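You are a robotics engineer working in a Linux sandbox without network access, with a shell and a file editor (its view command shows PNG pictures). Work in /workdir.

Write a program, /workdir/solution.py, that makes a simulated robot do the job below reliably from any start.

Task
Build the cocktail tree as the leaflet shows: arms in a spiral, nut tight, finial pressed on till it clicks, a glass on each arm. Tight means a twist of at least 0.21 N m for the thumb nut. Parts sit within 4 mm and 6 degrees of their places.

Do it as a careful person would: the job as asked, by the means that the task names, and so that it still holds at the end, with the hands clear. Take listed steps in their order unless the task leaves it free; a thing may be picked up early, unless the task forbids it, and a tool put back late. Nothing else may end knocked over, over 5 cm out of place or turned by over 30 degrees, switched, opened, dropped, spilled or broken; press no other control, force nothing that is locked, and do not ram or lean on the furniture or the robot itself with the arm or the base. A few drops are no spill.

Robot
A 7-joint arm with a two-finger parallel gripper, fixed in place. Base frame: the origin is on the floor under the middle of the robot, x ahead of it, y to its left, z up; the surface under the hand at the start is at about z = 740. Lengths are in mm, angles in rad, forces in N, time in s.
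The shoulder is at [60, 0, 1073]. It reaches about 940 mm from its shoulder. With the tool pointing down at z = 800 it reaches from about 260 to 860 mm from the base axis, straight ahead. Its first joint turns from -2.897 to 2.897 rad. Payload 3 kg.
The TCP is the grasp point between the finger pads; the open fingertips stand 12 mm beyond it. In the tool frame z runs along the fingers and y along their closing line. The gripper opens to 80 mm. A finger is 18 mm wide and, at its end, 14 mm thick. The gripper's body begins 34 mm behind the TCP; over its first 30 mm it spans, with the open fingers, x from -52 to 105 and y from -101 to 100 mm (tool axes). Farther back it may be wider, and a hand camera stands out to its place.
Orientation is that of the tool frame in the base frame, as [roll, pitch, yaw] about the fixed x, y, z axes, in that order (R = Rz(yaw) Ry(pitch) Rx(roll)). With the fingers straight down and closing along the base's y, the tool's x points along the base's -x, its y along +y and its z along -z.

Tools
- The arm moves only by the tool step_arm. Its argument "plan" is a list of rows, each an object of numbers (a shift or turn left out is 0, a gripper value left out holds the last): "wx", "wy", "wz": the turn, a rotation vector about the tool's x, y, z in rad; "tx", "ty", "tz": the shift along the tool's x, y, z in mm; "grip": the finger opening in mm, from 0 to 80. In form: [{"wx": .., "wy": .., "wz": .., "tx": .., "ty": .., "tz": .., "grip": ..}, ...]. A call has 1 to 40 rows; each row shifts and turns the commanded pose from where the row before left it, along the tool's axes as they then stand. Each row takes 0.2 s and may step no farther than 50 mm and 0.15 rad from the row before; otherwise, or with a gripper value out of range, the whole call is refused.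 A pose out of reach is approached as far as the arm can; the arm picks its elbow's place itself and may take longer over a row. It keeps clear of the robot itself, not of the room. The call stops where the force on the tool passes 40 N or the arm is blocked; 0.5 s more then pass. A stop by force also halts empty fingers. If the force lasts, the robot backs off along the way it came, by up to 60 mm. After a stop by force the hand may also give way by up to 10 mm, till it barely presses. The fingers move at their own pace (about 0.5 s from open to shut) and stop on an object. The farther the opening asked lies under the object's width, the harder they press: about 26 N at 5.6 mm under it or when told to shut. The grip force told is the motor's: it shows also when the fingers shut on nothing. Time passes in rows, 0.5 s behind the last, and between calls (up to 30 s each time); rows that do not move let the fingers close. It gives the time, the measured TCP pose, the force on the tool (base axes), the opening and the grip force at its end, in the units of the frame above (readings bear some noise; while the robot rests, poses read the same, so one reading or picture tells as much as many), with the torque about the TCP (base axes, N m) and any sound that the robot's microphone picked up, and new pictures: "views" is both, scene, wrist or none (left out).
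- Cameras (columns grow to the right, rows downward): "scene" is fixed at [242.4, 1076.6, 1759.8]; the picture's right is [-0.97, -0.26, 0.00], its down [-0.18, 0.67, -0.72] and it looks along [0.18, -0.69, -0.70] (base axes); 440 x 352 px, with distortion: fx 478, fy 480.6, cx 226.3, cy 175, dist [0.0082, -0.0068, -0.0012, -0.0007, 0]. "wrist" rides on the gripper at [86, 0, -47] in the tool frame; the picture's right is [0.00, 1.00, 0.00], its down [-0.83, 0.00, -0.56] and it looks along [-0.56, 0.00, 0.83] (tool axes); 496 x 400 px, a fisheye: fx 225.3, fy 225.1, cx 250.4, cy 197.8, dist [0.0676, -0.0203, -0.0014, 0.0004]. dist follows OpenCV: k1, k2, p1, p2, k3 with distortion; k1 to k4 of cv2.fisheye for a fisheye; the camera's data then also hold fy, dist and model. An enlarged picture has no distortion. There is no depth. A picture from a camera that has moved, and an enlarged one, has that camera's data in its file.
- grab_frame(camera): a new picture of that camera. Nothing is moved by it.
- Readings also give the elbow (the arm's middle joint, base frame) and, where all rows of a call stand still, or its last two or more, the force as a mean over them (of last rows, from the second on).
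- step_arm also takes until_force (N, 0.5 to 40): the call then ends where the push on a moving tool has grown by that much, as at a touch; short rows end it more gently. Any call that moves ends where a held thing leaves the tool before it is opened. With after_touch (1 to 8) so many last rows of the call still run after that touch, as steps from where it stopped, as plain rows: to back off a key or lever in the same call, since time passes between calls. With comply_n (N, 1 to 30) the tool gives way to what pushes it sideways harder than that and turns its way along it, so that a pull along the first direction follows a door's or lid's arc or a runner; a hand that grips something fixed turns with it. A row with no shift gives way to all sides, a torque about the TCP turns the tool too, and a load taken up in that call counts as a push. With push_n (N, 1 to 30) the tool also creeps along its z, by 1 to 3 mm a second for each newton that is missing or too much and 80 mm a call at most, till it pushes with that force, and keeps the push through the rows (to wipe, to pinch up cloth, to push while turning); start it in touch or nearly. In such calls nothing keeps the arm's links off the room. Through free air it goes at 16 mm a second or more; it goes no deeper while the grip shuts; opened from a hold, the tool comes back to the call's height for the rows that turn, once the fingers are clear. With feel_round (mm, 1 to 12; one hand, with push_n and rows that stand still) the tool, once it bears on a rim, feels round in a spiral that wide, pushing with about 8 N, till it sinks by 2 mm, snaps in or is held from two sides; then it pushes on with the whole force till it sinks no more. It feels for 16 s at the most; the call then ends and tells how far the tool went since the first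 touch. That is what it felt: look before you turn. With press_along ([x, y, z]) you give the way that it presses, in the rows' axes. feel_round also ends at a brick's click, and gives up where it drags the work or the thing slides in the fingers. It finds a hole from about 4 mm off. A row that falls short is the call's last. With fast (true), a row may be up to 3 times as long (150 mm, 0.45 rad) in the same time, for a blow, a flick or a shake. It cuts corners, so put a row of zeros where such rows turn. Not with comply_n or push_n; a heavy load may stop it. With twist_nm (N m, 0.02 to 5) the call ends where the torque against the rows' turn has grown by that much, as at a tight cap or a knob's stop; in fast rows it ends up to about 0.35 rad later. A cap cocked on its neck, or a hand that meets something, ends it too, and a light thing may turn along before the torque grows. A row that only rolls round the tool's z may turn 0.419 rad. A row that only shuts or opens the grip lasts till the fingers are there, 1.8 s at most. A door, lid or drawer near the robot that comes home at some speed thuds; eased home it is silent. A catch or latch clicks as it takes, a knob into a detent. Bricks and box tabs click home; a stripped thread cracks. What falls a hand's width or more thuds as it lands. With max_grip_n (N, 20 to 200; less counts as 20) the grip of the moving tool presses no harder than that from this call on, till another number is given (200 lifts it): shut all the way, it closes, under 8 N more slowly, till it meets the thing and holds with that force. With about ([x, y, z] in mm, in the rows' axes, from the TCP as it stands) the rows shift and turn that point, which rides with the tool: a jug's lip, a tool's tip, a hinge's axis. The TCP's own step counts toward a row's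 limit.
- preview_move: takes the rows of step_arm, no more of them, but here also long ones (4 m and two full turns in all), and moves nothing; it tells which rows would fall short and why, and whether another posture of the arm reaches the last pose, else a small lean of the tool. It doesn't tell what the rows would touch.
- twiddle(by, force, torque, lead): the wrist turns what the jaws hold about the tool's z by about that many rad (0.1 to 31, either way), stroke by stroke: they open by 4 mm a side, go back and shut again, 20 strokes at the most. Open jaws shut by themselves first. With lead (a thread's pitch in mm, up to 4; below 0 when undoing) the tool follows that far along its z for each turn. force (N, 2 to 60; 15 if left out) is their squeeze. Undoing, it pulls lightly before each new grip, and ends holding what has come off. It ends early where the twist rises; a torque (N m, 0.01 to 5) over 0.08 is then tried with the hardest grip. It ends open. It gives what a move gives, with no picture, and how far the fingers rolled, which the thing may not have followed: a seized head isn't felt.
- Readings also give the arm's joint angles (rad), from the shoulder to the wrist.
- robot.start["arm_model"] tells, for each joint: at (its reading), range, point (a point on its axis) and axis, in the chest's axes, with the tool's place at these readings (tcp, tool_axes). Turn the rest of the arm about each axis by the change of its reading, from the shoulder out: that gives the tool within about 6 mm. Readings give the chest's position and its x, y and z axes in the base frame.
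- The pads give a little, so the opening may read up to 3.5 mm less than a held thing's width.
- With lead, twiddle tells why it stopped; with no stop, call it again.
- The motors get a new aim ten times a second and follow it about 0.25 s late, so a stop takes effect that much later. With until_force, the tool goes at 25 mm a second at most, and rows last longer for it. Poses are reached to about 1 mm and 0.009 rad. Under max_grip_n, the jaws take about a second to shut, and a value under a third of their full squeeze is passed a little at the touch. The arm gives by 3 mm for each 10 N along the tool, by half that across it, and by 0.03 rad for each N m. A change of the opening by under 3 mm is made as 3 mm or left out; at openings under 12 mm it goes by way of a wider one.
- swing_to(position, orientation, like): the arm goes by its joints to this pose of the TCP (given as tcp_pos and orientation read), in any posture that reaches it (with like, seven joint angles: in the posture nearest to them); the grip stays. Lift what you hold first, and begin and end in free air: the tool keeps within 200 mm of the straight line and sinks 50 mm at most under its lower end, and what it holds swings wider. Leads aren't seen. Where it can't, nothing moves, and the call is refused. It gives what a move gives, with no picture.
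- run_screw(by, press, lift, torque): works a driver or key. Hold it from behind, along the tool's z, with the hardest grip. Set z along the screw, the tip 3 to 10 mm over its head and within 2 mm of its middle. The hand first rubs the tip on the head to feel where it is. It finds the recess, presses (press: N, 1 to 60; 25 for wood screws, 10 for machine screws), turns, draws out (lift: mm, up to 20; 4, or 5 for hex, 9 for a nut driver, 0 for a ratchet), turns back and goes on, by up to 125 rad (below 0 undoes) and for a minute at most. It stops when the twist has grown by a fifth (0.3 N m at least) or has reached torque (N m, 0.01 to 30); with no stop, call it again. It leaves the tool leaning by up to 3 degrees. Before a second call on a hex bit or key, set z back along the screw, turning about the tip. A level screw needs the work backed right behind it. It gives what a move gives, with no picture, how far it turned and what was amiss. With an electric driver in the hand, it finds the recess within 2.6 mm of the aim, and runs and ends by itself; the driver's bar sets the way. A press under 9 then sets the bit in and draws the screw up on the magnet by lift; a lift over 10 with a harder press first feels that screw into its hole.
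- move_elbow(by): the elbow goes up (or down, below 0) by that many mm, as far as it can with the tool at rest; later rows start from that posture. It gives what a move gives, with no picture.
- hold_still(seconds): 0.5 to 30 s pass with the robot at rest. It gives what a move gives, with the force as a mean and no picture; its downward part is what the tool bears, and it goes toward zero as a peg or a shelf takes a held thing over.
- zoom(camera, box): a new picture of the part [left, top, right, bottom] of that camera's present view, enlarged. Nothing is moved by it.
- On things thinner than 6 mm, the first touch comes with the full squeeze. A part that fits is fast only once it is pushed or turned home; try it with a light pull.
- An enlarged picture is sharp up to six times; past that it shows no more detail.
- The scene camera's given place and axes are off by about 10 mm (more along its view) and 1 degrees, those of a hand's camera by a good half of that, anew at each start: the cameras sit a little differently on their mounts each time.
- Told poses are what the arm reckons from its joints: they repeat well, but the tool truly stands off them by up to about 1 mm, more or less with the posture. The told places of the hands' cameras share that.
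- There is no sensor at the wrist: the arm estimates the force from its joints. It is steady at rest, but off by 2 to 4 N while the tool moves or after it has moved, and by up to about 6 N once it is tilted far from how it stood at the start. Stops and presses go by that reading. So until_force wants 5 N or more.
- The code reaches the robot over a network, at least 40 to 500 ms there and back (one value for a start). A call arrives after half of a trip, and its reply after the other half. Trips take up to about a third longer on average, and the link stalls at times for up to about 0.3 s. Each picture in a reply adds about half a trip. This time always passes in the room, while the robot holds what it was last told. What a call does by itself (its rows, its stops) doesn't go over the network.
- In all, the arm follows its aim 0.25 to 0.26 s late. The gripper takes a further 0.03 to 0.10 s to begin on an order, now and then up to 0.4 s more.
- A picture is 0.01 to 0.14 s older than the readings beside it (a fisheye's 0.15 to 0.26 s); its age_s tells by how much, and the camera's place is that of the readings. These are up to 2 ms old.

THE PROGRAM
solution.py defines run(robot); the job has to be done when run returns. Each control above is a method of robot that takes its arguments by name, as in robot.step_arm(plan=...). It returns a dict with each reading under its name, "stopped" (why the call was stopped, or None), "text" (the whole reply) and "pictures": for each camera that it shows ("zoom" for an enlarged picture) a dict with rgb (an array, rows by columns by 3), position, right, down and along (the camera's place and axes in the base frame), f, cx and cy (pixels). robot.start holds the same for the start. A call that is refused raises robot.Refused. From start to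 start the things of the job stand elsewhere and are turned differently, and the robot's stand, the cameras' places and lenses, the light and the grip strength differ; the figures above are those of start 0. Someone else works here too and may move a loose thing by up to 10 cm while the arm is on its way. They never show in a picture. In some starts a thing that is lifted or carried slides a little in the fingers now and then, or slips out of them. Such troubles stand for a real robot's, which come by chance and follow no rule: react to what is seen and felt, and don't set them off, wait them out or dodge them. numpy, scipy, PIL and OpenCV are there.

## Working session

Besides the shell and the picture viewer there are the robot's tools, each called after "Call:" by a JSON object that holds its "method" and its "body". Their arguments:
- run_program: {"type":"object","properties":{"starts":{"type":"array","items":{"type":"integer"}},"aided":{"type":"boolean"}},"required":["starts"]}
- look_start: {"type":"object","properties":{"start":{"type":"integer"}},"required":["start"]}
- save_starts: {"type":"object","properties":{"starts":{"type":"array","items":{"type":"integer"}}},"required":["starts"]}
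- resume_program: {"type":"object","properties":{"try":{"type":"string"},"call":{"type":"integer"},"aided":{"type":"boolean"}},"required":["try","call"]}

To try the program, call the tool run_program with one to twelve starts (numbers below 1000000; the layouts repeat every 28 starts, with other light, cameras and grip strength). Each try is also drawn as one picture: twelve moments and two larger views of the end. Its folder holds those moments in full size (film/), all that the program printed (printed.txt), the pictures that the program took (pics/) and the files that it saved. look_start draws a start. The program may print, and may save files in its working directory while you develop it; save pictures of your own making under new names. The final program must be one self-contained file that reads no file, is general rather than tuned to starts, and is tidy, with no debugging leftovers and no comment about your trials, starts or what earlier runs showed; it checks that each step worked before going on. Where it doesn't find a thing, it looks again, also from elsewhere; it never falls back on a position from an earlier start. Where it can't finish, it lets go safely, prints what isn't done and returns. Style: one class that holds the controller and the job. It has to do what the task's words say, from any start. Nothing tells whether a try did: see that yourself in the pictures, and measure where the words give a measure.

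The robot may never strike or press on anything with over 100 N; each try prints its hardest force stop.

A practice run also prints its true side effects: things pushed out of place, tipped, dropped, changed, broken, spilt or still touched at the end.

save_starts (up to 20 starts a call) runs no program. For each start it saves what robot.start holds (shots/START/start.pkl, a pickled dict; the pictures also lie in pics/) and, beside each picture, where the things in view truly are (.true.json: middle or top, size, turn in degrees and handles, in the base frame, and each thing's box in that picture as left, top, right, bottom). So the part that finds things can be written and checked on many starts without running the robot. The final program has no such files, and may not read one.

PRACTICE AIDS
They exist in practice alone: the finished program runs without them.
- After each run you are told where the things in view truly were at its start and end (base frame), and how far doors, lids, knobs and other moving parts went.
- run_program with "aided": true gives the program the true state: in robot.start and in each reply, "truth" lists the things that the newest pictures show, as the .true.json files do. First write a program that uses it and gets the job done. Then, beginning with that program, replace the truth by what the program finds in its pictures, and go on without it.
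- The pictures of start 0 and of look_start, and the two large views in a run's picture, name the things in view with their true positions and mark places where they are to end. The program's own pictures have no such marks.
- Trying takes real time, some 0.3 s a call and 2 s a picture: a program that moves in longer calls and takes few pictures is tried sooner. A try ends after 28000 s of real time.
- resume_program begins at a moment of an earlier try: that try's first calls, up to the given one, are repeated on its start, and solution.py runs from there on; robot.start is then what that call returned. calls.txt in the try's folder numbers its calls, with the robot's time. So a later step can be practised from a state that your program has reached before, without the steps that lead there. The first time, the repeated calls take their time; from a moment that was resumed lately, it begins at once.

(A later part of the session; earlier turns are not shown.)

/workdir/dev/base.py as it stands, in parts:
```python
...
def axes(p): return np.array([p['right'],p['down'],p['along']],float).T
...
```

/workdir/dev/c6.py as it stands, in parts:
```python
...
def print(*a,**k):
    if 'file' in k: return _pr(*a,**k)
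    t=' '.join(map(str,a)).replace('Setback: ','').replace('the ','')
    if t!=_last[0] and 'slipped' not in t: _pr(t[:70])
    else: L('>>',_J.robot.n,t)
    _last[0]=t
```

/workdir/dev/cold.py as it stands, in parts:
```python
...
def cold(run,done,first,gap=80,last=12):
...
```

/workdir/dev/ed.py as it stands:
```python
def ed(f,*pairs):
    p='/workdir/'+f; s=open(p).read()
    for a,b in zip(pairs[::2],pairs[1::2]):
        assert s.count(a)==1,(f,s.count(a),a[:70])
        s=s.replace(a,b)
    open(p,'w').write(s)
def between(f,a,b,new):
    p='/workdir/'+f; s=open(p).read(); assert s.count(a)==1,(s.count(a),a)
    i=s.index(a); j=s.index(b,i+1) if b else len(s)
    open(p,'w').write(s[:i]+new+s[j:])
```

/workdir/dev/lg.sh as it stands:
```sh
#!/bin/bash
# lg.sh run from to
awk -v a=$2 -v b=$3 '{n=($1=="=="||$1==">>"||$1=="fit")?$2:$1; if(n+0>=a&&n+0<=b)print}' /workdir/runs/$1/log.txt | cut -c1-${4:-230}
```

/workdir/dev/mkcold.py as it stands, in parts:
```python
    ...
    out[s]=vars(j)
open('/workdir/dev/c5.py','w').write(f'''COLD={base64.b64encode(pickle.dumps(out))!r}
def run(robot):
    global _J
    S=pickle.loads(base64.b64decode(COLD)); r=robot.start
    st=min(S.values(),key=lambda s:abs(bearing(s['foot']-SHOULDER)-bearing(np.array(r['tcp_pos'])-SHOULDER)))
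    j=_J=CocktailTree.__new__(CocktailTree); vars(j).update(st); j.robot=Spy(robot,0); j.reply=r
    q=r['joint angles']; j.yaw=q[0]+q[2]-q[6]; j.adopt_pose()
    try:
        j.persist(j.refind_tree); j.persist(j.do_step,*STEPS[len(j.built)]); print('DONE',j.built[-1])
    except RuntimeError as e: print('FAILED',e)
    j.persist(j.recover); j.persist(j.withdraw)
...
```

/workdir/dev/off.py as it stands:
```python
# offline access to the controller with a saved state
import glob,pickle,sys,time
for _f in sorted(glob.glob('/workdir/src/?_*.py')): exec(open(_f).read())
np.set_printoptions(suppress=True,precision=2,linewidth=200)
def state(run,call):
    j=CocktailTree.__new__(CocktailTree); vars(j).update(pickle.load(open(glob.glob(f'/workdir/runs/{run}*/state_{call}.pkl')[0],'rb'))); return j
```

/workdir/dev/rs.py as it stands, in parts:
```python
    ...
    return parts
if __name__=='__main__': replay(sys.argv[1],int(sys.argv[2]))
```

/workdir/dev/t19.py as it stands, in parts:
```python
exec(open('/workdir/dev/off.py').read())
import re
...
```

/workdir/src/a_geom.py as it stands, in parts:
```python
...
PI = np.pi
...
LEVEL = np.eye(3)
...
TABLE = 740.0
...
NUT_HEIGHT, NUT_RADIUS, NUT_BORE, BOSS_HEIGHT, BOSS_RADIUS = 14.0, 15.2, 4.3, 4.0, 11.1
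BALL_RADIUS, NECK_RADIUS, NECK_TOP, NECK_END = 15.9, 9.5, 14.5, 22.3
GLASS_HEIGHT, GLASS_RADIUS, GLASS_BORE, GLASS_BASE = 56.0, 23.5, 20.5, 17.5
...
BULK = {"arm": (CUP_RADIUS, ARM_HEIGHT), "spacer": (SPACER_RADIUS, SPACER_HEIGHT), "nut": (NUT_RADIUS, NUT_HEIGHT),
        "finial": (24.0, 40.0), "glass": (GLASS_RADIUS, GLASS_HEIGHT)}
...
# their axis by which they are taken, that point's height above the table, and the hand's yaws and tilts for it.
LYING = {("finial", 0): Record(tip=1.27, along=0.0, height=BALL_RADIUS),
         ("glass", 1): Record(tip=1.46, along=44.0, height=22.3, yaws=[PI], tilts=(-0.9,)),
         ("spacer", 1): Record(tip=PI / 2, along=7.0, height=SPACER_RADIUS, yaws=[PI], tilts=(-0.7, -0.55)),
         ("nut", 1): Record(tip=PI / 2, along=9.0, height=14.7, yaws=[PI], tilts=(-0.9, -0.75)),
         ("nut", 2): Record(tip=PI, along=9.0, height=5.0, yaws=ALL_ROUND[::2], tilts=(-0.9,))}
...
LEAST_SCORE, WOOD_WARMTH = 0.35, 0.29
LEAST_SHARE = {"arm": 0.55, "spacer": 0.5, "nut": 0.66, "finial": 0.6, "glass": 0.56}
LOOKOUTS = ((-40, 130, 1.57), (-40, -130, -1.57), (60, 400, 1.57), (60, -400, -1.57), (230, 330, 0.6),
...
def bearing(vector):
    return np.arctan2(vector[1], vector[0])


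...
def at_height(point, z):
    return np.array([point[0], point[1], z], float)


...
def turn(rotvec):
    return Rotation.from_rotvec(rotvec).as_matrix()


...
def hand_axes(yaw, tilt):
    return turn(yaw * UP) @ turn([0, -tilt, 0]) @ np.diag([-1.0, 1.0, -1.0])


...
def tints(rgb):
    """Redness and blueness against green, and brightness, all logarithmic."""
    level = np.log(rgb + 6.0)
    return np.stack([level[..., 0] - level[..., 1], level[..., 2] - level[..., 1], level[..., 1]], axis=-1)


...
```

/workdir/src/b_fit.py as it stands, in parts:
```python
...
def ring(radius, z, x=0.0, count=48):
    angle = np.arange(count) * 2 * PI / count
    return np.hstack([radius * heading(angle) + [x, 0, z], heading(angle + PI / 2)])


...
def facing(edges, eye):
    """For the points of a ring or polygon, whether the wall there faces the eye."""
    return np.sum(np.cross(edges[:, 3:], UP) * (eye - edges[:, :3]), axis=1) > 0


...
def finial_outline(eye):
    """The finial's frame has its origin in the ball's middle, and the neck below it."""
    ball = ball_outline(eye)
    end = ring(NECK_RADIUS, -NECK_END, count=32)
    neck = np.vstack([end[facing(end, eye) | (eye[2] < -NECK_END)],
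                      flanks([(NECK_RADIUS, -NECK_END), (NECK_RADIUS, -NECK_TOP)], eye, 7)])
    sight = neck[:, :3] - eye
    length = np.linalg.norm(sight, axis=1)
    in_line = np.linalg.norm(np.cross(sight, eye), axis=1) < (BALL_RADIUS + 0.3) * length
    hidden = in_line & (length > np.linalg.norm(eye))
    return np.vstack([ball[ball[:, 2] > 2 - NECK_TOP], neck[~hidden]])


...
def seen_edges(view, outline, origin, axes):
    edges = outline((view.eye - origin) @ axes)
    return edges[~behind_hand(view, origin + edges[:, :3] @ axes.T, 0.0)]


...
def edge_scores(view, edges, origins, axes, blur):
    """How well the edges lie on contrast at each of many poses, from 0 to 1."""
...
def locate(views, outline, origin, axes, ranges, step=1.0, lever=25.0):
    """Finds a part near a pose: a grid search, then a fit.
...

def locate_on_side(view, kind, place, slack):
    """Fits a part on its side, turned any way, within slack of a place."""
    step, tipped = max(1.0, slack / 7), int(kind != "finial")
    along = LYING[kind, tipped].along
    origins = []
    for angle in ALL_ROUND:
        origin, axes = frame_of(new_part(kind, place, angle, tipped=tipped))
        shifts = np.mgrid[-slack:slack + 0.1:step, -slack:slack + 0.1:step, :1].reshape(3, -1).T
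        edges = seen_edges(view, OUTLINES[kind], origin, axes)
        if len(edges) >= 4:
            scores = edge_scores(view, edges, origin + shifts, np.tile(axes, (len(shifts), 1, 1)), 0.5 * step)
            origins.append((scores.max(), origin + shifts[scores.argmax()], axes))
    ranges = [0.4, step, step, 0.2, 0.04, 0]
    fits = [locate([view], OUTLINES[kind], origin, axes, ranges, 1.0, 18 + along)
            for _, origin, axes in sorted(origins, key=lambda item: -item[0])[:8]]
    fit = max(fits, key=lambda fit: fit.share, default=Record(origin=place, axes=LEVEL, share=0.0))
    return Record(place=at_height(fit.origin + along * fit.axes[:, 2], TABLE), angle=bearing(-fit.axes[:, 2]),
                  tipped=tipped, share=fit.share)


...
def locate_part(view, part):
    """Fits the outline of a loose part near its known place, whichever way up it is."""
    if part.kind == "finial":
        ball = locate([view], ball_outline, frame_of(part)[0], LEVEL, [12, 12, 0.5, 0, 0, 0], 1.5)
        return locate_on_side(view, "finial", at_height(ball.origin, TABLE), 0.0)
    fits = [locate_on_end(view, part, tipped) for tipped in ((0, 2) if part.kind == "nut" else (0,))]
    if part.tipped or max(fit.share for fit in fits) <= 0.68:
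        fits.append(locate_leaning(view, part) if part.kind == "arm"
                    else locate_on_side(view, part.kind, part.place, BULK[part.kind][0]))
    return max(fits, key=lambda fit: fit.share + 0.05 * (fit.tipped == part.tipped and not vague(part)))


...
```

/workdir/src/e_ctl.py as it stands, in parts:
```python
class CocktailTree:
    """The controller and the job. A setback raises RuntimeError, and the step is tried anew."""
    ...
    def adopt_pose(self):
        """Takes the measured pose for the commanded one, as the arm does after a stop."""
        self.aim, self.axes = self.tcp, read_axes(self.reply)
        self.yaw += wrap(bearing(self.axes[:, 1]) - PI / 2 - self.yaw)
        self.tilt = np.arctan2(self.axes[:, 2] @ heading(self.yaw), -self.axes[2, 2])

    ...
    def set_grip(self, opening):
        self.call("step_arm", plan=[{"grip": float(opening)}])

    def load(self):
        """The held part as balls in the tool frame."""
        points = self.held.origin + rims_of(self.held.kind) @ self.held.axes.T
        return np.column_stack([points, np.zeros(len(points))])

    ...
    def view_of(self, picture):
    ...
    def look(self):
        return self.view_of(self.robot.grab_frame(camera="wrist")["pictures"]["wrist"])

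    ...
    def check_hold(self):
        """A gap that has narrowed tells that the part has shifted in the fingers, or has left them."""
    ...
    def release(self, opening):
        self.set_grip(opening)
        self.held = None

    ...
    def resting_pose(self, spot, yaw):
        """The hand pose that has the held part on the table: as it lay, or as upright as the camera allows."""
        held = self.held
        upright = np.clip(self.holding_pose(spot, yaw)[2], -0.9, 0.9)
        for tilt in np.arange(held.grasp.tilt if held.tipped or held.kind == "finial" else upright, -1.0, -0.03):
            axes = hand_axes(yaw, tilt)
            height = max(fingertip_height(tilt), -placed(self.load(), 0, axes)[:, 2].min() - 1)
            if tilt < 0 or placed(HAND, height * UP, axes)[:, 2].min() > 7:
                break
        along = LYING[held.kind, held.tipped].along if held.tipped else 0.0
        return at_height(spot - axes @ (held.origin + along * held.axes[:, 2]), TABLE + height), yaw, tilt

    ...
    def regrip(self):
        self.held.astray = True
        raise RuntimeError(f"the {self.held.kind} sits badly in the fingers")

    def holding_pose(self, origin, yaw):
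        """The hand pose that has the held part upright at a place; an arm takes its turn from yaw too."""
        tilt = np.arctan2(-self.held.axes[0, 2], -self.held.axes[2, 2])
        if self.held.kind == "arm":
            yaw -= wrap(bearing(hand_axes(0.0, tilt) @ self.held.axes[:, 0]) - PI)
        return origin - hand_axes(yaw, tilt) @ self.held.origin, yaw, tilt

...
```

Call:
{"method": "resume_program", "body": {"try": "027_start20", "call": 73}}

```text
start 20: the program ran to its end; ended at 160 s after 2 calls; force stops 1, the hardest at 40 N; side effects: none; picture: runs/039_start20/film.png
truly, at the start (base frame, mm): tree arm middle [759.0, -57.0, 746.0], turned -84.0 degrees; banded shooter glass middle [194.0, -247.0, 768.0], turned 47.0 degrees; tree spacer middle [63.0, -293.0, 747.0], turned 15.0 degrees; tree arm middle [600.0, -65.0, 746.0], turned -50.0 degrees; banded shooter glass middle [133.0, -392.0, 768.0], turned -154.0 degrees; tree spacer middle [239.0, -315.0, 747.0], turned 107.0 degrees; tree arm middle [536.0, -111.0, 746.0], turned -54.0 degrees; banded shooter glass middle [46.0, -438.0, 768.0], turned 37.0 degrees; tree spacer middle [257.0, -239.0, 747.0], turned -97.0 degrees; tree arm middle [823.0, -284.0, 746.0], turned -68.0 degrees; banded shooter glass middle [211.0, -421.0, 768.0], turned 120.0 degrees; tree spacer middle [26.0, -553.0, 747.0], turned -132.0 degrees; tree arm middle [662.0, -219.0, 746.0], turned -58.0 degrees; banded shooter glass middle [-54.0, -497.0, 768.0], turned -122.0 degrees; tree spacer middle [148.0, -524.0, 747.0], turned -130.0 degrees; tree arm middle [365.0, -159.0, 746.0], turned 172.0 degrees
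truly, at the end (base frame, mm): tree arm middle [759.0, -57.0, 746.0], turned -84.0 degrees; banded shooter glass middle [194.0, -247.0, 768.0], turned 47.0 degrees; tree spacer middle [63.0, -293.0, 747.0], turned 15.0 degrees; tree arm middle [600.0, -65.0, 746.0], turned -50.0 degrees; banded shooter glass middle [133.0, -392.0, 768.0], turned -154.0 degrees; tree arm middle [525.0, -137.0, 746.0], turned -64.0 degrees; banded shooter glass middle [46.0, -438.0, 768.0], turned 37.0 degrees; tree spacer middle [257.0, -239.0, 747.0], turned -97.0 degrees; tree arm middle [823.0, -284.0, 746.0], turned -68.0 degrees; banded shooter glass middle [211.0, -421.0, 768.0], turned 120.0 degrees; tree spacer middle [26.0, -553.0, 747.0], turned -132.0 degrees; tree arm middle [662.0, -219.0, 746.0], turned -58.0 degrees; banded shooter glass middle [-54.0, -497.0, 768.0], turned -122.0 degrees; tree arm middle [348.0, -302.0, 774.0], turned 150.0 degrees; banded shooter glass middle [33.0, -645.0, 768.0], turned 171.0 degrees; thumb nut middle [-25.0, -565.0, 747.0], turned 86.0 degrees
time_s: 157.0
tcp_pos: [532.9, -145.0, 832.0]
orientation: [3.141, 0.181, -1.226]
ft_force: [0.1, 0.5, -2.1]
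moment: [-0.12, 0.05, 0.17]
finger_gap: 6.9
grip_force: 0.0
joint angles: [-0.871, 0.37, 0.522, 2.334, -0.077, 0.606, -2.218]
elbow: [208.1, -112.0, 1341.9]
joints allow a turn about the tool's z of: [5.061, -2.094]
chest position: [0.1, 0.1, 1072.9]
chest axes: [[1.0, 0.0, -0.0001], [0.0, 1.0, -0.0001], [0.0001, 0.0001, 1.0]]
stops so far: 1, the hardest at 40 N
stopped in row 5: the held thing left the tool; the commanded pose is now the measured one
6.9 0.0 [0.0, -0.2, -0.8]
0.0 22.2 [0.0, 0.0, -0.8]
```

```bash
cd /workdir; python3 - <<'E'
exec(open('dev/ed.py').read())
between('src/e_ctl.py','    def check_hold(self):','    def release(','''    def check_hold(self):
        """A gap that narrows under the grip tells that the part has shifted in the fingers, or has left them."""
        if self.held is None:
            return
        least = max(self.held.width - 5, EMPTY_GAP)
        if self.gap <= least or self.reply["grip_force"] < 8:
            self.set_grip(0)
        if self.gap > least:
            return
        if self.gap > EMPTY_GAP:
            self.held.width = self.gap
            self.regrip()
        kind, self.held = self.held.kind, None
        raise RuntimeError(f"the {kind} slipped out of the fingers")

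''')
E
cat runs/02[1-6]*/log.txt runs/033*/log.txt | grep "look_in_hand share" | awk '{k=$3; s=int($6*20)/20; c[k" "s]++} END{for(x in c)print x,c[x]}' | sort | awk '{if($1!=p)printf "\n%s: ",$1; p=$1; printf "%s:%s ",$2,$3}'; echo; cat runs/0*/log.txt | grep -o "the held thing left[^;]*\|stopped[^;]*;" | sed 's/[0-9.]\+/N/g' | sort | uniq -c | sort -rn | head; grep -h "left the tool" runs/0*/log.txt | cut -c1-150 | head -20
```

```text
arm: 0.55:1 0.6:3 0.65:3 0.7:1 0.75:1 0.8:14 0.85:224 0.9:339 0.95:27 
finial: 0.75:1 0.8:2 0.85:6 0.9:16 0.95:4 
glass: 0.4:1 0.45:2 0.5:3 0.55:10 0.6:5 0.65:25 0.7:14 0.75:11 0.8:27 0.85:52 0.9:37 
nut: 0.8:1 0.85:13 0.9:15 0.95:6 
spacer: 0.6:1 0.65:3 0.7:13 0.75:59 0.8:65 0.85:22 0.9:9 0.95:5 
    359 stopped in row N: the force on the tool changed by as much as was asked;
     15 stopped in row N: the force on the tool passed its limit at N N (the readings are from after the stop);
     11 stopped in row N: the held thing left the tool;
      2 stopped in row N: the arm was blocked;
      2 stopped in row N: the arm was blocked (forearm on something outside);
205 t321 travel<bring_camera<over_stud p[293.2, 605.5, 832.2] F[-0.7, -1.3, -2.0] Mz0.09 g0.0 e51 q[-0.3  0.1  0.6] stopped in row 4: the held thing l
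81 t152 travel<bring_camera<over_stud p[437.8, 205.6, 878.7] F[0.1, 1.4, -0.8] Mz0.11 g0.0 e-1 q[-0.1  0.4 -1.8] stopped in row 5: the held thing left
381 t746 travel<fit_glass<_p p[533.5, -87.1, 873.4] F[-0.3, 0.9, 1.4] Mz-0.01 g0.0 e23 q[-0.3  0.8 -1.3] stopped in row 4: the held thing left the too
34 t82 travel<_build<_run_code p[485.9, 147.0, 866.4] F[-1.5, 0.2, 0.6] Mz0.01 g0.0 e9 q[-0.2  0.  -3.2] stopped in row 4: the held thing left the too
160 t335 travel<bring_camera<over_stud p[353.1, -78.4, 833.5] F[0.3, 2.1, 0.1] Mz-0.02 g0.0 e-5 q[-0.1  0.3 -2.8] stopped in row 6: the held thing lef
221 t351 travel<bring_camera<over_stud p[317.9, 638.1, 832.9] F[0.3, -1.7, -1.7] Mz0.14 g0.0 e-19 q[ 0.1 -0.  -0.2] stopped in row 4: the held thing l
207 t445 _dropping<travel<put_down p[393.6, 206.2, 836.5] F[0.0, 0.4, -1.2] Mz-0.07 g0.0 e-19 q[ 0.5  0.4 -2.3] stopped in row 13: the held thing left
139 t225 _dropping<travel<bring_camera p[143.8, 609.7, 833.7] F[-0.6, -0.5, -2.5] Mz0.07 g0.0 e-71 q[ 0.4 -0.1 -1.6] stopped in row 4: the held thing 
138 t247 _dropping<travel<bring_camera p[546.5, 231.4, 862.3] F[0.1, -0.7, -1.4] Mz0.13 g0.0 e-40 q[ 0.3  0.1 -2.1] stopped in row 5: the held thing l
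190 t326 _dropping<travel<bring_camera p[608.1, 261.0, 836.4] F[0.0, -1.8, -1.2] Mz-0.13 g0.0 e-21 q[ 0.1  0.1 -2.6] stopped in row 5: the held thing 
673 t1531 _dropping<travel<fit_glass p[606.6, -264.1, 862.5] F[1.6, -1.4, -1.1] Mz-0.06 g2.7 e2 q[-0.1  0.3 -2.8] stopped in row 5: the held thing lef
```

```bash
cd /workdir; python3 - <<'E'
import json,glob,cv2,numpy as np
fs=sorted(glob.glob('/workdir/runs/027_start20/pics/*.json'))
calls=[l.split() for l in open('/workdir/runs/027_start20/calls.txt')]
tw=[int(c[0]) for c in calls if c[3]=='twiddle']; print(tw,len(calls),len(fs))
pc=[int(c[0]) for c in calls if c[3] in('zoom','grab_frame')]
fs=fs[2:]; k=[i for i,c in enumerate(pc) if c>tw[-1]][0]
ims=[]
for f,c in list(zip(fs,pc))[k+1:k+41]:
    im=cv2.imread(f[:-5]+'.png'); s=165/max(im.shape[:2]); im=cv2.resize(im,None,fx=s,fy=s,interpolation=cv2.INTER_AREA)
    im=cv2.copyMakeBorder(im,0,165-im.shape[0],0,165-im.shape[1],0); cv2.putText(im,str(c),(2,12),0,.45,(0,255,255),1); ims.append(im)
cv2.imwrite('v/m.png',np.vstack([np.hstack(ims[i:i+8]) for i in range(0,40,8)]))
E
```

```text
[330, 331, 332] 673 200
```

View /workdir/v/m.png

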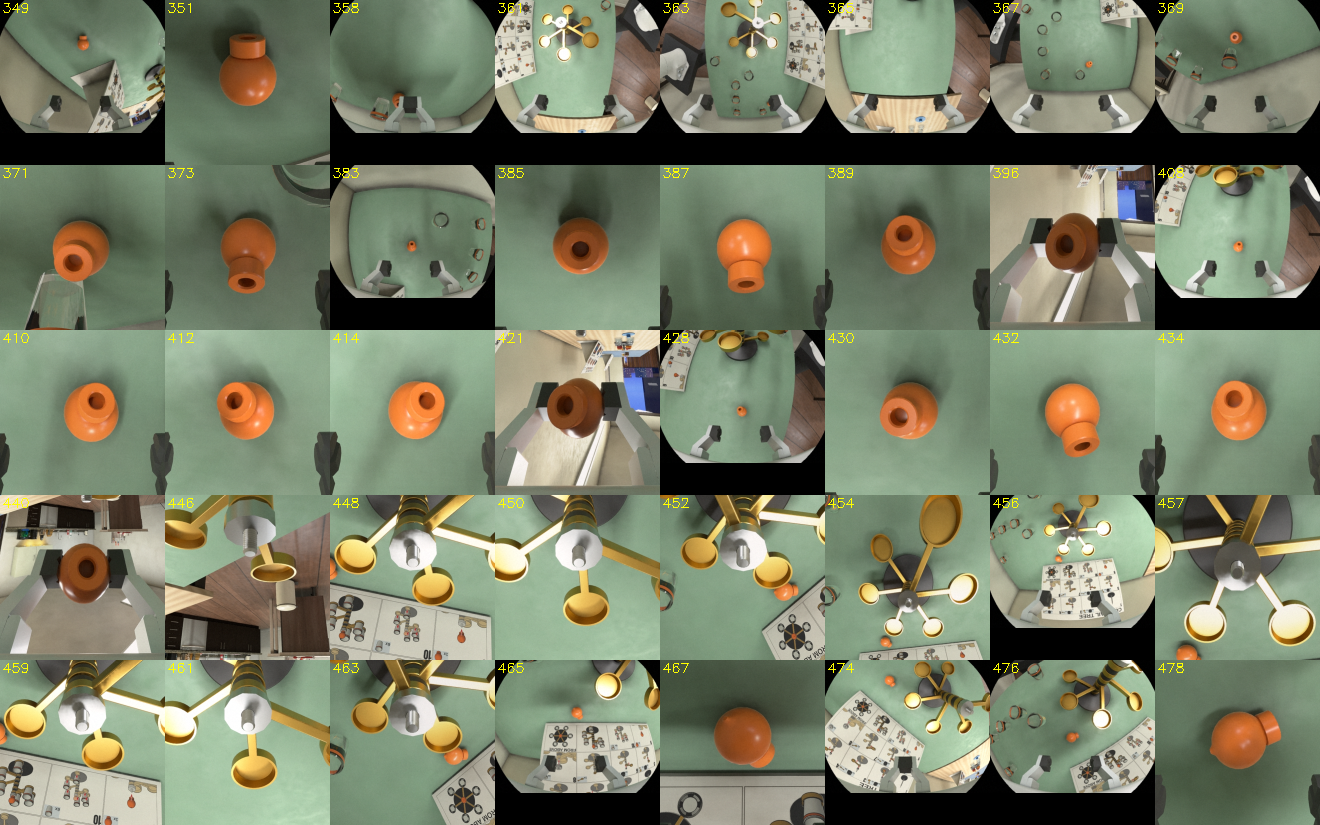

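```bash
cd /workdir; cat runs/02[1-6]*/log.txt runs/03[3-7]*/log.txt | grep "fit .* finial" | awk '{last[$2" "$4" "FILENAME NR-NR]=$6; k=$4; s=int($6*20)/20; c[k" "s]++} END{for(x in c)print x,c[x]}' | sort | awk '{if($1!=p)printf "\n%s: ",$1; p=$1; printf "%s:%s ",$2,$3}'; echo; grep -c "finial sits badly" runs/033*/printed.txt | tr '\n' ' '
cat > /tmp/t4.py <<'E'
exec(open('/workdir/dev/off.py').read())
import json
st=pickle.load(open('/workdir/runs/027_start20/cold.pkl','rb'))
j=CocktailTree.__new__(CocktailTree); vars(j).update(st); j.reply={'finger_gap':54}
fs=sorted(glob.glob('/workdir/runs/027_start20/pics/*.json'))[2:]
calls=[l.split() for l in open('/workdir/runs/027_start20/calls.txt')]
pc=[int(c[0]) for c in calls if c[3] in('zoom','grab_frame')]
def view(c):
    f=fs[pc.index(c)]; d=json.load(open(f)); d['rgb']=cv2.imread(f[:-5]+'.png')[:,:,::-1]; return j.view_of(d)
def ball(v):
    t=tints(v.rgb); m=(t[...,0]>0.6); y,x=np.argwhere(m).mean(0)
    r=v.axes@np.r_[(np.array([x,y])-v.centre)/v.focus,1]; p=v.eye+r*(TABLE+16-v.eye[2])/r[2]
    return locate([v],ball_outline,p,LEVEL,[12,12,0.5,0,0,0],1.5)
def with_bore(eye):
    return np.vstack([finial_outline(eye),*[ring(4.3,-NECK_END,count=16)]*int(eye[2]<-NECK_END-15)])
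if __name__=='__main__':
  for c in (351,371,373,385,387,389,410,412,414,430,432,434,467,478):
    v=view(c); b=ball(v); res=[]
    for tip in np.arange(1.27,3.0,0.2):
        for a in ALL_ROUND:
            A=turn(a*UP)@turn([0,-tip,0]); e=seen_edges(v,with_bore,b.origin,A)
            res.append((edge_scores(v,e,b.origin[None],A[None],0.7)[0],A))
    fits=[locate([v],with_bore,b.origin,A,[.8,.8,.8,0.15,0.15,0],1.0,18) for s,A in sorted(res,key=lambda r:-r[0])[:6]]
    f=max(fits,key=lambda f:f.share); z=f.axes[:,2]
    print(c,f.origin,'share %.2f tip %.2f angle %.0f'%(f.share,np.arccos(z[2]),np.degrees(bearing(-z))),'old %.2f'%locate_on_side(v,'finial',at_height(b.origin,TABLE),0.).share)
E
python3 /tmp/t4.py
```

```text
<genexpr>: 0.45:4 0.5:6 0.55:8 0.6:17 0.65:9 0.7:7 0.75:4 0.8:1 0.85:4 0.9:20 0.95:20 
find_on_tree: 0.85:2 0.9:15 0.95:11 
locate_lying: 0.7:1 0.75:3 0.8:3 0.85:11 0.9:31 0.95:32 
locate_on_side: 0.35:4 0.4:9 0.45:17 0.5:6 0.75:4 0.8:12 0.85:16 0.9:26 0.95:52 
look_in_hand: 0.75:1 0.8:2 0.85:6 0.9:16 0.95:5 
runs/033_start0/printed.txt:0 runs/033_start1/printed.txt:0 runs/033_start10/printed.txt:0 runs/033_start11/printed.txt:0 runs/033_start2/printed.txt:0 runs/033_start3/printed.txt:0 runs/033_start4/printed.txt:0 runs/033_start5/printed.txt:0 runs/033_start6/printed.txt:0 runs/033_start7/printed.txt:0 runs/033_start8/printed.txt:0 runs/033_start9/printed.txt:0 Traceback (most recent call last):
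  File "/tmp/t4.py", line 4, in <module>
    j=CocktailTree.__new__(CocktailTree); vars(j).update(st); j.reply={'finger_gap':54}
                                          ~~~~~~~~~~~~~~^^^^
ValueError: dictionary update sequence element #0 has length 6; 2 is required
```

```bash
cd /workdir; python3 - <<'E'
exec(open('/workdir/dev/off.py').read())
st=pickle.load(open('/workdir/runs/027_start20/cold.pkl','rb')); print(type(st),[ (type(x).__name__, getattr(x,'shape',None)) for x in st])
E
grep -n "cold.pkl" dev/*.py | cut -c1-220 | grep -v c5.py
```

```text
<class 'tuple'> [('ndarray', (6,)), ('ndarray', (3,)), ('SimpleNamespace', None)]
dev/cold.py:7:    cache=f'/workdir/runs/{run}/cold.pkl'
```

```bash
cd /workdir; sed -i 's/vars(j).update(st);/j.mount=st[0];/' /tmp/t4.py; python3 /tmp/t4.py; grep -h "fit .* finial locate_on_side" runs/033*/log.txt | awk '$6<0.55' | cut -c1-120 | head -5
```

```text
351 [ 251.7  -720.47  756.51] share 0.84 tip 1.25 angle -179 old 0.82
371 [  94.56 -664.43  756.79] share 0.80 tip 1.27 angle 180 old 0.66
373 [  94.05 -664.3   756.27] share 0.86 tip 2.54 angle 12 old 0.73
385 [ 151.28 -674.21  756.47] share 0.95 tip 1.27 angle 15 old 0.85
387 [ 151.34 -674.05  756.8 ] share 0.88 tip 1.77 angle -152 old 0.75
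389 [ 151.47 -674.08  756.6 ] share 0.85 tip 2.55 angle -151 old 0.70
410 [ 577.7  -164.33  756.44] share 0.85 tip 2.55 angle -154 old 0.68
412 [ 578.02 -164.57  756.64] share 0.87 tip 2.55 angle -153 old 0.63
414 [ 577.27 -164.49  756.64] share 0.69 tip 1.26 angle -179 old 0.66
430 [ 579.36 -168.    756.28] share 0.80 tip 1.09 angle 56 old 0.70
432 [ 579.36 -167.38  756.65] share 0.82 tip 1.72 angle -119 old 0.76
434 [ 579.32 -167.63  756.5 ] share 0.86 tip 2.55 angle -111 old 0.64
467 [ 385.92 -515.36  756.23] share 0.98 tip 1.31 angle -30 old 0.98
478 [ 319.85 -477.75  756.73] share 0.95 tip 1.24 angle 16 old 0.94
   fit 408 finial locate_on_side share 0.39 at [ 445.48 -118.32  755.31] d[-0.15 -0.45 -1.54] w[ 2.6 -0.2 -0. ]
   fit 408 finial locate_on_side share 0.42 at [ 444.42 -117.25  755.9 ] d[-0.01  0.04  0.04] w[11.1 -1.1 -0. ]
   fit 408 finial locate_on_side share 0.43 at [ 444.29 -117.42  756.02] d[ 0.03 -0.02  0.29] w[ 7.  -0.5 -0. ]
   fit 408 finial locate_on_side share 0.45 at [ 444.46 -117.25  755.96] d[0.05 0.01 0.05] w[-9.9  0.8 -0. ]
   fit 414 finial locate_on_side share 0.37 at [ 440.94 -118.64  756.15] d[0.02 0.44 0.79] w[5.2 0.  0. ]
```

```bash
cd /workdir; python3 - <<'E'
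exec(open('dev/ed.py').read())
ed('src/a_geom.py','''LYING = {("finial", 0): Record(tip=1.27, along=0.0, height=BALL_RADIUS),
''','''LYING = {("finial", 0): Record(tip=1.27, along=0.0, height=BALL_RADIUS),
         ("finial", 2): Record(tip=2.55, along=0.0, height=BALL_RADIUS, yaws=[PI], tilts=(-0.9, -0.8)),
''','BALL_RADIUS, NECK_RADIUS, NECK_TOP, NECK_END = 15.9, 9.5, 14.5, 22.3','BALL_RADIUS, NECK_RADIUS, NECK_BORE, NECK_TOP, NECK_END = 15.9, 9.5, 4.3, 14.5, 22.3',
'"finial": 0.6, "glass"','"finial": 0.68, "glass"')
ed('src/b_fit.py','''    neck = np.vstack([end[facing(end, eye) | (eye[2] < -NECK_END)],
''','''    neck = np.vstack([end[facing(end, eye) | (eye[2] < -NECK_END)],
                      *[ring(NECK_BORE, -NECK_END, count=24)] * int(eye[2] < -2 * NECK_END),
''','''def locate_on_side(view, kind, place, slack):''','''def locate_on_side(view, kind, tipped, place, slack):''',
'''    step, tipped = max(1.0, slack / 7), int(kind != "finial")
    along = LYING[kind, tipped].along
''','''    step, along = max(1.0, slack / 7), LYING[kind, tipped].along
''','''        return locate_on_side(view, "finial", at_height(ball.origin, TABLE), 0.0)
''','''        fits = [locate_on_side(view, "finial", tipped, at_height(ball.origin, TABLE), 0.0) for tipped in (0, 2)]
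        return max(fits, key=lambda fit: fit.share + 0.15 * (fit.tipped and fit.share > LEAST_SHARE["finial"]))
''','locate_on_side(view, part.kind, part.place, BULK','locate_on_side(view, part.kind, 1, part.place, BULK')
ed('src/e_ctl.py','''        """The hand pose that has the held part on the table: as it lay, or as upright as the camera allows."""
        held = self.held
        upright = np.clip(self.holding_pose(spot, yaw)[2], -0.9, 0.9)
        for tilt in np.arange(held.grasp.tilt if held.tipped or held.kind == "finial" else upright, -1.0, -0.03):
''','''        """The hand pose that has the held part on the table: as it lay, or righted as far as the camera allows."""
        held = self.held
        finial = held.kind == "finial"
        righted = np.clip(self.holding_pose(spot, yaw)[2] - finial * LYING["finial", 0].tip, -0.9, 0.9)
        for tilt in np.arange(held.grasp.tilt if held.tipped or (finial and held.grasp.spare) else righted, -1.0, -0.03):
''')
E
cat > /tmp/t5.py <<'E'
__name__='x'
exec(open('/tmp/t4.py').read())
from multiprocessing import Pool
for c in (351,371,373,385,387,389,410,412,414,430,432,434,467,478):
    v=view(c); b=ball(v); F=[locate_on_side(v,'finial',t,at_height(b.origin,TABLE),0.) for t in (0,2)]
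    print(c,' '.join('%.2f(%.0f)'%(f.share,np.degrees(f.angle)) for f in F),end=' | ')
print()
for c in (396,421,440):
    v=view(c); A=v.tool@hand_axes(PI,-0.6).T@turn([0,-1.27,0]); r=np.array([3,.8,6,.02,.12,0])
    print(c,[round(locate([v],finial_outline,v.tcp,A,rr,s,20).share,2) for rr,s in ((r,1.2),(r*[3,1,3,1,3,1],1.8))])
def load(f):
    v,origin,axes,ranges,a,k=pickle.load(open(f,'rb'))
    v['rgb']=cv2.imdecode(v['rgb'],1).astype(np.float32); v['tone']=cv2.GaussianBlur(np.sqrt(v['rgb']),(0,0),0.8)
    return Record(**v),origin,axes
out=[]
for f in sorted(glob.glob('/workdir/runs/0[23]*/fits/*_ball.pkl'))[-110:]:
    v,o,A=load(f); b=locate([v],ball_outline,o,LEVEL,[12,12,0.5,0,0,0],1.5)
    out.append([locate_on_side(v,'finial',t,at_height(b.origin,TABLE),0.).share for t in (0,2)])
out=np.array(out); print(len(out)); print(np.percentile(out,[0,5,50,95,100],axis=0).T); print(out[np.argsort(out[:,0]-out[:,1])[:8]].T)
E
timeout 550 python3 /tmp/t5.py
```

```text
351 0.80(-180) 0.62(-166) | 371 0.66(-165) 0.82(12) | 373 0.73(8) 0.85(12) | 385 0.85(21) 0.87(-151) | 387 0.75(-160) 0.83(-151) | 389 0.70(-168) 0.86(-151) | 410 0.68(178) 0.88(-153) | 412 0.63(-123) 0.88(-153) | 414 0.66(176) 0.88(-154) | 430 0.70(24) 0.88(-111) | 432 0.76(-121) 0.87(-111) | 434 0.64(-92) 0.88(-111) | 467 0.98(-30) 0.67(-51) | 478 0.94(17) 0.61(95) | 
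396 [np.float32(0.42), np.float32(0.4)]
421 [np.float32(0.34), np.float32(0.44)]
440 [np.float32(0.61), np.float32(0.6)]
85
[[0.44 0.46 0.94 0.98 0.98]
 [0.43 0.46 0.54 0.65 0.84]]
[[0.44 0.45 0.47 0.53 0.5  0.47 0.48 0.46]
 [0.47 0.47 0.48 0.53 0.5  0.46 0.47 0.45]]
```

```bash
cd /workdir; python3 - <<'E'
exec(open('dev/ed.py').read())
ed('src/b_fit.py','''fit.share + 0.15 * (fit.tipped and fit.share > LEAST_SHARE["finial"]))''','''fit.share + 0.03 * fit.tipped)''')
ed('src/e_ctl.py','''        righted = np.clip(self.holding_pose(spot, yaw)[2] - finial * LYING["finial", 0].tip, -0.9, 0.9)
        for tilt in np.arange(held.grasp.tilt if held.tipped or (finial and held.grasp.spare) else righted, -1.0, -0.03):
''','''        righted = np.clip(self.holding_pose(spot, yaw)[2] - finial * LYING["finial", 0].tip, -0.9, 0.9)
        as_it_lay = held.tipped or (finial and held.grasp.spare)
        for tilt in np.arange(held.grasp.tilt if as_it_lay else righted, -1.0, -0.03):
''')
s=open('dev/c5.py').read()
s=s.replace("j.adopt_pose()\n","j.adopt_pose(); j.built=STEPS[:12]; j.parts=[]\n")
open('dev/c8.py','w').write(s)
E
python3 dev/mk.py custom=dev/c8.py; sed -n '364,370p' runs/027_start20/calls.txt
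```

```text
364 843.6 s step_arm
365 844.0 s grab_frame
366 851.6 s step_arm
367 852.0 s grab_frame
368 856.7 s step_arm
369 857.1 s grab_frame
370 859.7 s step_arm
```

Call:
{"method": "resume_program", "body": {"try": "027_start20", "call": 362}}

```text
start 20: the program ran to its end; ended at 938 s after 44 calls; force stops 0; side effects: none; picture: runs/040_start20/film.png
truly, at the start (base frame, mm): tree arm middle [759.0, -57.0, 746.0], turned -84.0 degrees; banded shooter glass middle [194.0, -247.0, 768.0], turned 47.0 degrees; tree spacer middle [63.0, -293.0, 747.0], turned 15.0 degrees; tree arm middle [600.0, -65.0, 746.0], turned -50.0 degrees; banded shooter glass middle [133.0, -392.0, 768.0], turned -154.0 degrees; tree spacer middle [239.0, -315.0, 747.0], turned 107.0 degrees; tree arm middle [536.0, -111.0, 746.0], turned -54.0 degrees; banded shooter glass middle [46.0, -438.0, 768.0], turned 37.0 degrees; tree spacer middle [257.0, -239.0, 747.0], turned -97.0 degrees; tree arm middle [823.0, -284.0, 746.0], turned -68.0 degrees; banded shooter glass middle [211.0, -421.0, 768.0], turned 120.0 degrees; tree spacer middle [26.0, -553.0, 747.0], turned -132.0 degrees; tree arm middle [662.0, -219.0, 746.0], turned -58.0 degrees; banded shooter glass middle [-54.0, -497.0, 768.0], turned -122.0 degrees; tree spacer middle [148.0, -524.0, 747.0], turned -130.0 degrees; tree arm middle [365.0, -159.0, 746.0], turned 172.0 degrees
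truly, at the end (base frame, mm): tree arm middle [436.0, -303.0, 880.0], turned 28.0 degrees; banded shooter glass middle [194.0, -247.0, 768.0], turned 47.0 degrees; tree spacer middle [392.0, -327.0, 841.0], turned 73.0 degrees; tree arm middle [435.0, -353.0, 854.0], turned -31.0 degrees; banded shooter glass middle [133.0, -392.0, 768.0], turned -154.0 degrees; tree spacer middle [392.0, -326.0, 789.0], turned 170.0 degrees; tree arm middle [348.0, -352.0, 802.0], turned -151.0 degrees; banded shooter glass middle [46.0, -438.0, 768.0], turned 37.0 degrees; tree spacer middle [392.0, -327.0, 893.0], turned 157.0 degrees; tree arm middle [393.0, -276.0, 906.0], turned 89.0 degrees; banded shooter glass middle [211.0, -421.0, 768.0], turned 120.0 degrees; tree spacer middle [392.0, -326.0, 867.0], turned 130.0 degrees; tree arm middle [391.0, -377.0, 828.0], turned -91.0 degrees; banded shooter glass middle [-54.0, -497.0, 768.0], turned -122.0 degrees; tree spacer middle [392.0, -327.0, 815.0], turned 97.0 degrees; tree arm middle [348.0, -301.0, 776.0], turned 150.0 degrees
40 DONE ('finial', 5)
```

```bash
cd /workdir; dev/lg.sh 040_start20 4 40 135 | grep -v "close_in\|raise_elbow\|settle" | cut -c1-135 | head -40
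```

```text
5 t860 travel<look_out<search p[259.3, -355.6, 1050.2] F[1.0, 1.3, -1.2] Mz0.28 g79.6 e17 q[0.1 0.4 1.2]  
7 t868 travel<reach_for<take p[200.5, -700.5, 914.9] F[0.9, -0.6, -0.3] Mz0.3 g53.5 e-18 q[ 0.1 -0.1 -0.8]  
9 t871 travel<reach_for<take p[210.7, -698.8, 821.7] F[1.7, -0.3, -0.1] Mz0.14 g53.5 e-23 q[ 0.2 -0.1 -0.8]  
   fit 10 ball locate_part share 0.76 at [ 251.22 -720.89  756.11] d[-2.57  2.42  0.21] w[ 0. -0.  0.]
   fit 10 finial locate_on_side share 0.87 at [ 251.17 -720.86  756.09] d[ 0.2  -0.02  0.01] w[ 0.5 -1.3 -0. ]
11 t875 travel<reach_for<take p[251.9, -721.1, 821.8] F[0.5, 0.7, -2.0] Mz0.11 g59.6 e-31 q[ 0.2 -0.2 -1.2]  
   fit 12 ball locate_part share 0.73 at [ 250.98 -720.74  755.95] d[-0.19  0.12  0.05] w[ 0. -0.  0.]
   fit 12 finial locate_on_side share 0.75 at [ 250.99 -720.75  755.99] d[0.08 0.02 0.03] w[0.8 0.9 0. ]
16 t884 set_grip<pinch<grab p[250.9, -721.3, 755.3] F[0.8, -2.5, -0.8] Mz0.23 g30.7 e-30 q[ 0.2 -0.2 -1.2]  
17 t886 travel<put_down<shift p[149.4, -676.0, 799.7] F[0.5, 0.1, 0.5] Mz0.17 g30.7 e-24 q[ 0.1 -0.2 -0.9]  
18 t888 lower_to<put_down<shift p[149.5, -676.0, 755.1] F[-1.2, 0.4, 1.7] Mz0.24 g30.7 e-24 q[ 0.1 -0.2 -0.9]  
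19 t890 set_grip<release<put_down p[149.6, -675.9, 754.0] F[-0.6, 0.1, -1.1] Mz0.28 g59.6 e-24 q[ 0.1 -0.2 -0.9]  
20 t891 rise<put_down<shift p[149.8, -675.2, 823.5] F[0.0, -0.1, -1.8] Mz0.29 g59.6 e-22 q[ 0.1 -0.1 -0.9]  
21 t893 travel<reach_for<take p[150.1, -674.5, 915.5] F[1.8, 0.1, -1.7] Mz0.13 g53.8 e23 q[ 0.  -0.4 -0.8]  
23 t899 travel<reach_for<take p[174.2, -633.6, 821.3] F[0.9, 0.5, -1.1] Mz0.05 g53.8 e22 q[-0.1  0.1  0.6]  
   fit 24 ball locate_part share 0.95 at [ 149.57 -675.4   756.18] d[0.41 0.97 0.28] w[-0. -0. -0.]
   fit 24 finial locate_on_side share 0.92 at [ 149.55 -675.4   756.17] d[ 0.26 -0.01  0.07] w[-0. -0. -0.]
   fit 24 finial locate_on_side share 0.95 at [ 149.55 -675.37  756.19] d[ 0.27 -0.02  0.11] w[-0. -0. -0.]
25 t903 travel<reach_for<take p[149.0, -675.3, 820.8] F[0.3, -0.9, 0.0] Mz0.08 g59.6 e35 q[-0.2  0.2  1. ]  
   fit 26 ball locate_part share 0.98 at [ 149.88 -675.49  756.15] d[ 0.32 -0.12  0.25] w[ 0. -0.  0.]
   fit 26 finial locate_on_side share 0.98 at [ 149.89 -675.48  756.17] d[ 0.26 -0.02  0.08] w[ 3.9 -1.8 -0. ]
27 t909 travel<reach_for<take p[149.6, -676.1, 821.4] F[0.2, 0.9, -1.5] Mz0.18 g53.8 e26 q[ 0.  -0.4 -0.7]  
   fit 28 ball locate_part share 0.80 at [ 149.67 -675.76  756.1 ] d[-0.22 -0.28  0.2 ] w[-0. -0. -0.]
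   fit 28 finial locate_on_side share 0.95 at [ 149.56 -675.73  756.13] d[ 0.25  0.03 -0.04] w[4.  1.3 0. ]
   fit 28 finial locate_on_side share 0.95 at [ 149.55 -675.72  756.12] d[ 0.25 -0.01 -0.05] w[-10.1   1.4  -0. ]
32 t916 set_grip<pinch<grab p[149.4, -675.7, 756.4] F[2.7, 1.5, -1.4] Mz0.25 g30.2 e24 q[ 0.  -0.4 -0.7]  
33 t920 travel<fit_finial<_p p[391.9, -326.7, 982.7] F[1.9, 0.1, -1.6] Mz0.2 g30.2 e41 q[ 0.8  1.3 -2.2]  
   fit 34 finial look_in_hand share 0.90 at [ 391.36 -327.24  981.91] d[ 1.18  0.38 -0.79] w[-0.1 -0.6 -0. ]
36 t924 lower_to<sink<fit_finial p[393.5, -326.4, 955.1] F[2.4, 0.6, 6.5] Mz0.39 g30.2 e13 q[ 0.8  1.3 -2.3]  
37 t926 lower_to<sink<fit_finial p[392.9, -326.8, 951.7] F[-3.0, 0.7, -4.2] Mz0.15 g30.4 e10 q[ 0.8  1.3 -2.3] stopped in row 3: the fo
38 t928 set_grip<release<let_go p[392.7, -326.7, 951.6] F[1.9, 2.1, -0.3] Mz0.14 g54.4 e9 q[ 0.8  1.3 -2.3]  
39 t929 rise<let_go<fit_finial p[394.2, -326.5, 1014.0] F[2.9, -0.8, -1.0] Mz0.34 g54.4 e55 q[ 0.7  1.3 -2.1]  
   fit 40 finial find_on_tree share 0.92 at [ 392.71 -327.04  953.4 ] d[-0.32  1.   -0.5 ] w[ 0. -0.  0.]
>> 40 DONE ('finial', 5)
== 40 recover () 43:59
```

Call:
{"method": "resume_program", "body": {"try": "027_start20", "call": 427}}

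```text
start 20: the program ran to its end; ended at 1293 s after 95 calls; force stops 2, the hardest at 45 N; side effects: none; picture: runs/041_start20/film.png
truly, at the start (base frame, mm): tree arm middle [759.0, -57.0, 746.0], turned -84.0 degrees; banded shooter glass middle [194.0, -247.0, 768.0], turned 47.0 degrees; tree spacer middle [63.0, -293.0, 747.0], turned 15.0 degrees; tree arm middle [600.0, -65.0, 746.0], turned -50.0 degrees; banded shooter glass middle [133.0, -392.0, 768.0], turned -154.0 degrees; tree spacer middle [239.0, -315.0, 747.0], turned 107.0 degrees; tree arm middle [536.0, -111.0, 746.0], turned -54.0 degrees; banded shooter glass middle [46.0, -438.0, 768.0], turned 37.0 degrees; tree spacer middle [257.0, -239.0, 747.0], turned -97.0 degrees; tree arm middle [823.0, -284.0, 746.0], turned -68.0 degrees; banded shooter glass middle [211.0, -421.0, 768.0], turned 120.0 degrees; tree spacer middle [26.0, -553.0, 747.0], turned -132.0 degrees; tree arm middle [662.0, -219.0, 746.0], turned -58.0 degrees; banded shooter glass middle [-54.0, -497.0, 768.0], turned -122.0 degrees; tree spacer middle [148.0, -524.0, 747.0], turned -130.0 degrees; tree arm middle [365.0, -159.0, 746.0], turned 172.0 degrees
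truly, at the end (base frame, mm): tree arm middle [436.0, -303.0, 880.0], turned 28.0 degrees; banded shooter glass middle [194.0, -247.0, 768.0], turned 47.0 degrees; tree spacer middle [392.0, -327.0, 841.0], turned 73.0 degrees; tree arm middle [436.0, -353.0, 854.0], turned -31.0 degrees; banded shooter glass middle [133.0, -392.0, 768.0], turned -154.0 degrees; tree spacer middle [392.0, -326.0, 789.0], turned 170.0 degrees; tree arm middle [348.0, -352.0, 802.0], turned -151.0 degrees; tree spacer middle [392.0, -327.0, 893.0], turned 157.0 degrees; tree arm middle [393.0, -276.0, 905.0], turned 89.0 degrees; banded shooter glass middle [211.0, -421.0, 768.0], turned 120.0 degrees; tree spacer middle [392.0, -326.0, 867.0], turned 130.0 degrees; tree arm middle [392.0, -377.0, 828.0], turned -91.0 degrees; banded shooter glass middle [-54.0, -497.0, 768.0], turned -122.0 degrees; tree spacer middle [392.0, -327.0, 815.0], turned 97.0 degrees; tree arm middle [348.0, -302.0, 776.0], turned 150.0 degrees; thumb nut middle [392.0, -327.0, 918.0], turned -59.0 degrees
8 Setback: the finial is not where it seemed.
14 Setback: the finial is not where it seemed.
24 Setback: the finial is not where it seemed.
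30 Setback: the finial is not where it seemed.
36 Setback: the finial is not where it seemed.
44 Setback: the finial is not where it seemed.
50 Setback: the finial is not where it seemed.
56 Setback: the finial is not where it seemed.
62 Setback: the finial is not where it seemed.
68 Setback: the finial is not where it seemed.
74 Setback: the finial is not where it seemed.
80 Setback: the finial is not where it seemed.
86 Setback: the finial is not where it seemed.
92 Setback: the finial is not where it seemed.
92 FAILED the finial is not where it seemed
```

```bash
cd /workdir; dev/lg.sh 041_start20 1 30 150 | grep -v raise_elbow | head -24; python3 - <<'E'
import cv2,glob,numpy as np
fs=sorted(glob.glob('/workdir/runs/041_start20/fits/*_finial.jpg'))[:4]+sorted(glob.glob('/workdir/runs/041_start20/pics/*wrist.png'))[1:5]
ims=[]
for f in fs:
    im=cv2.imread(f); k=320/max(im.shape[:2]); im=cv2.resize(im,None,fx=k,fy=k,interpolation=cv2.INTER_AREA); ims.append(cv2.copyMakeBorder(im,0,320-im.shape[0],0,320-im.shape[1],0))
cv2.imwrite('v/m.png',np.vstack([np.hstack(ims[:4]),np.hstack(ims[4:8])]))
E
```

```text
1 t991 travel<bring_camera<refind_tree p[503.9, 23.6, 1049.6] F[1.8, -0.9, -0.8] Mz0.12 g54.4 e2 q[ 0.   0.  -1.4]  
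   fit 2 foot refind_tree share 0.29 at [456.8   48.51 740.  ] d[-51.74  72.83   0.  ] w[-0. -0. -0.]
   fit 2 arm refind_tree share 0.24 at [508.17 -20.48 899.91] d[ 2.98 -2.45 -0.09] w[-0.   1.4 39.2]
== 2 do_step ('finial', 5) 46:56
3 t995 travel<look_out<search p[504.3, 111.9, 1050.0] F[0.5, -0.5, -0.3] Mz0.11 g80.0 e16 q[ 0.3 -0.2 -0.9]  
5 t1002 travel<reach_for<take p[372.5, -16.6, 914.8] F[0.6, 0.1, -0.9] Mz0.22 g54.0 e16 q[ 0.1  0.1 -0.1]  
7 t1005 travel<reach_for<take p[373.0, -15.7, 820.2] F[1.5, -0.1, -1.3] Mz0.26 g54.0 e1 q[ 0.1  0.  -0.1]  
   fit 8 ball locate_part share 0.45 at [419.37  -4.94 755.85] d[-3.3  11.56 -0.05] w[ 0. -0. -0.]
   fit 8 finial locate_on_side share 0.47 at [419.52  -4.89 755.85] d[ 0.    0.01 -0.17] w[ 4.5 -0.5 -0. ]
   fit 8 finial locate_on_side share 0.48 at [419.41  -4.92 755.86] d[-0.03  0.02 -0.05] w[ 0.  0. -0.]
   fit 8 finial locate_on_side share 0.50 at [419.41  -4.9  755.87] d[-0.01  0.02 -0.05] w[ 3.  -0.8 -0. ]
>> 8 Setback: the finial is not where it seemed.
9 t1007 rise<recover<_p p[372.7, -16.6, 920.5] F[0.3, -0.2, -2.4] Mz0.22 g54.0 e17 q[ 0.1  0.1 -0.1]  
11 t1011 travel<reach_for<take p[372.8, -17.2, 915.0] F[1.5, 0.6, -2.1] Mz0.26 g54.0 e16 q[ 0.1  0.1 -0.1]  
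13 t1014 travel<reach_for<take p[372.4, -17.3, 821.0] F[0.3, 0.3, -1.6] Mz0.28 g54.0 e1 q[ 0.1  0.  -0.1]  
   fit 14 ball locate_part share 0.50 at [418.79  -5.7  755.9 ] d[-3.88 10.8   0.  ] w[-0. -0. -0.]
   fit 14 finial locate_on_side share 0.49 at [418.78  -5.69 755.91] d[0.01 0.01 0.01] w[ 4.3 -0.3 -0. ]
>> 14 Setback: the finial is not where it seemed.
15 t1017 rise<recover<_p p[371.8, -16.9, 920.8] F[1.6, -0.5, -1.5] Mz0.26 g54.0 e21 q[ 0.2  0.1 -0.1]  
17 t1022 travel<look_out<search p[503.3, 112.2, 1050.7] F[0.7, -1.6, -0.1] Mz0.24 g80.0 e16 q[ 0.3 -0.2 -0.9]  
19 t1030 travel<look_out<search p[436.1, -138.8, 1050.5] F[0.3, -0.5, -2.2] Mz0.12 g80.0 e2 q[-0.   0.3  1.2]  
21 t1037 travel<reach_for<take p[521.8, 128.3, 915.7] F[1.4, -1.6, -1.0] Mz0.09 g54.0 e21 q[-0.4 -0.5  2.1]  
23 t1040 travel<reach_for<take p[522.0, 127.3, 822.1] F[1.5, 0.9, 0.8] Mz0.07 g54.0 e70 q[-0.5 -0.4  2.1]  
   fit 24 ball locate_part share 0.22 at [539.09  71.02 755.92] d[ 3.84 -8.36  0.02] w[0. 0. 0.]
```

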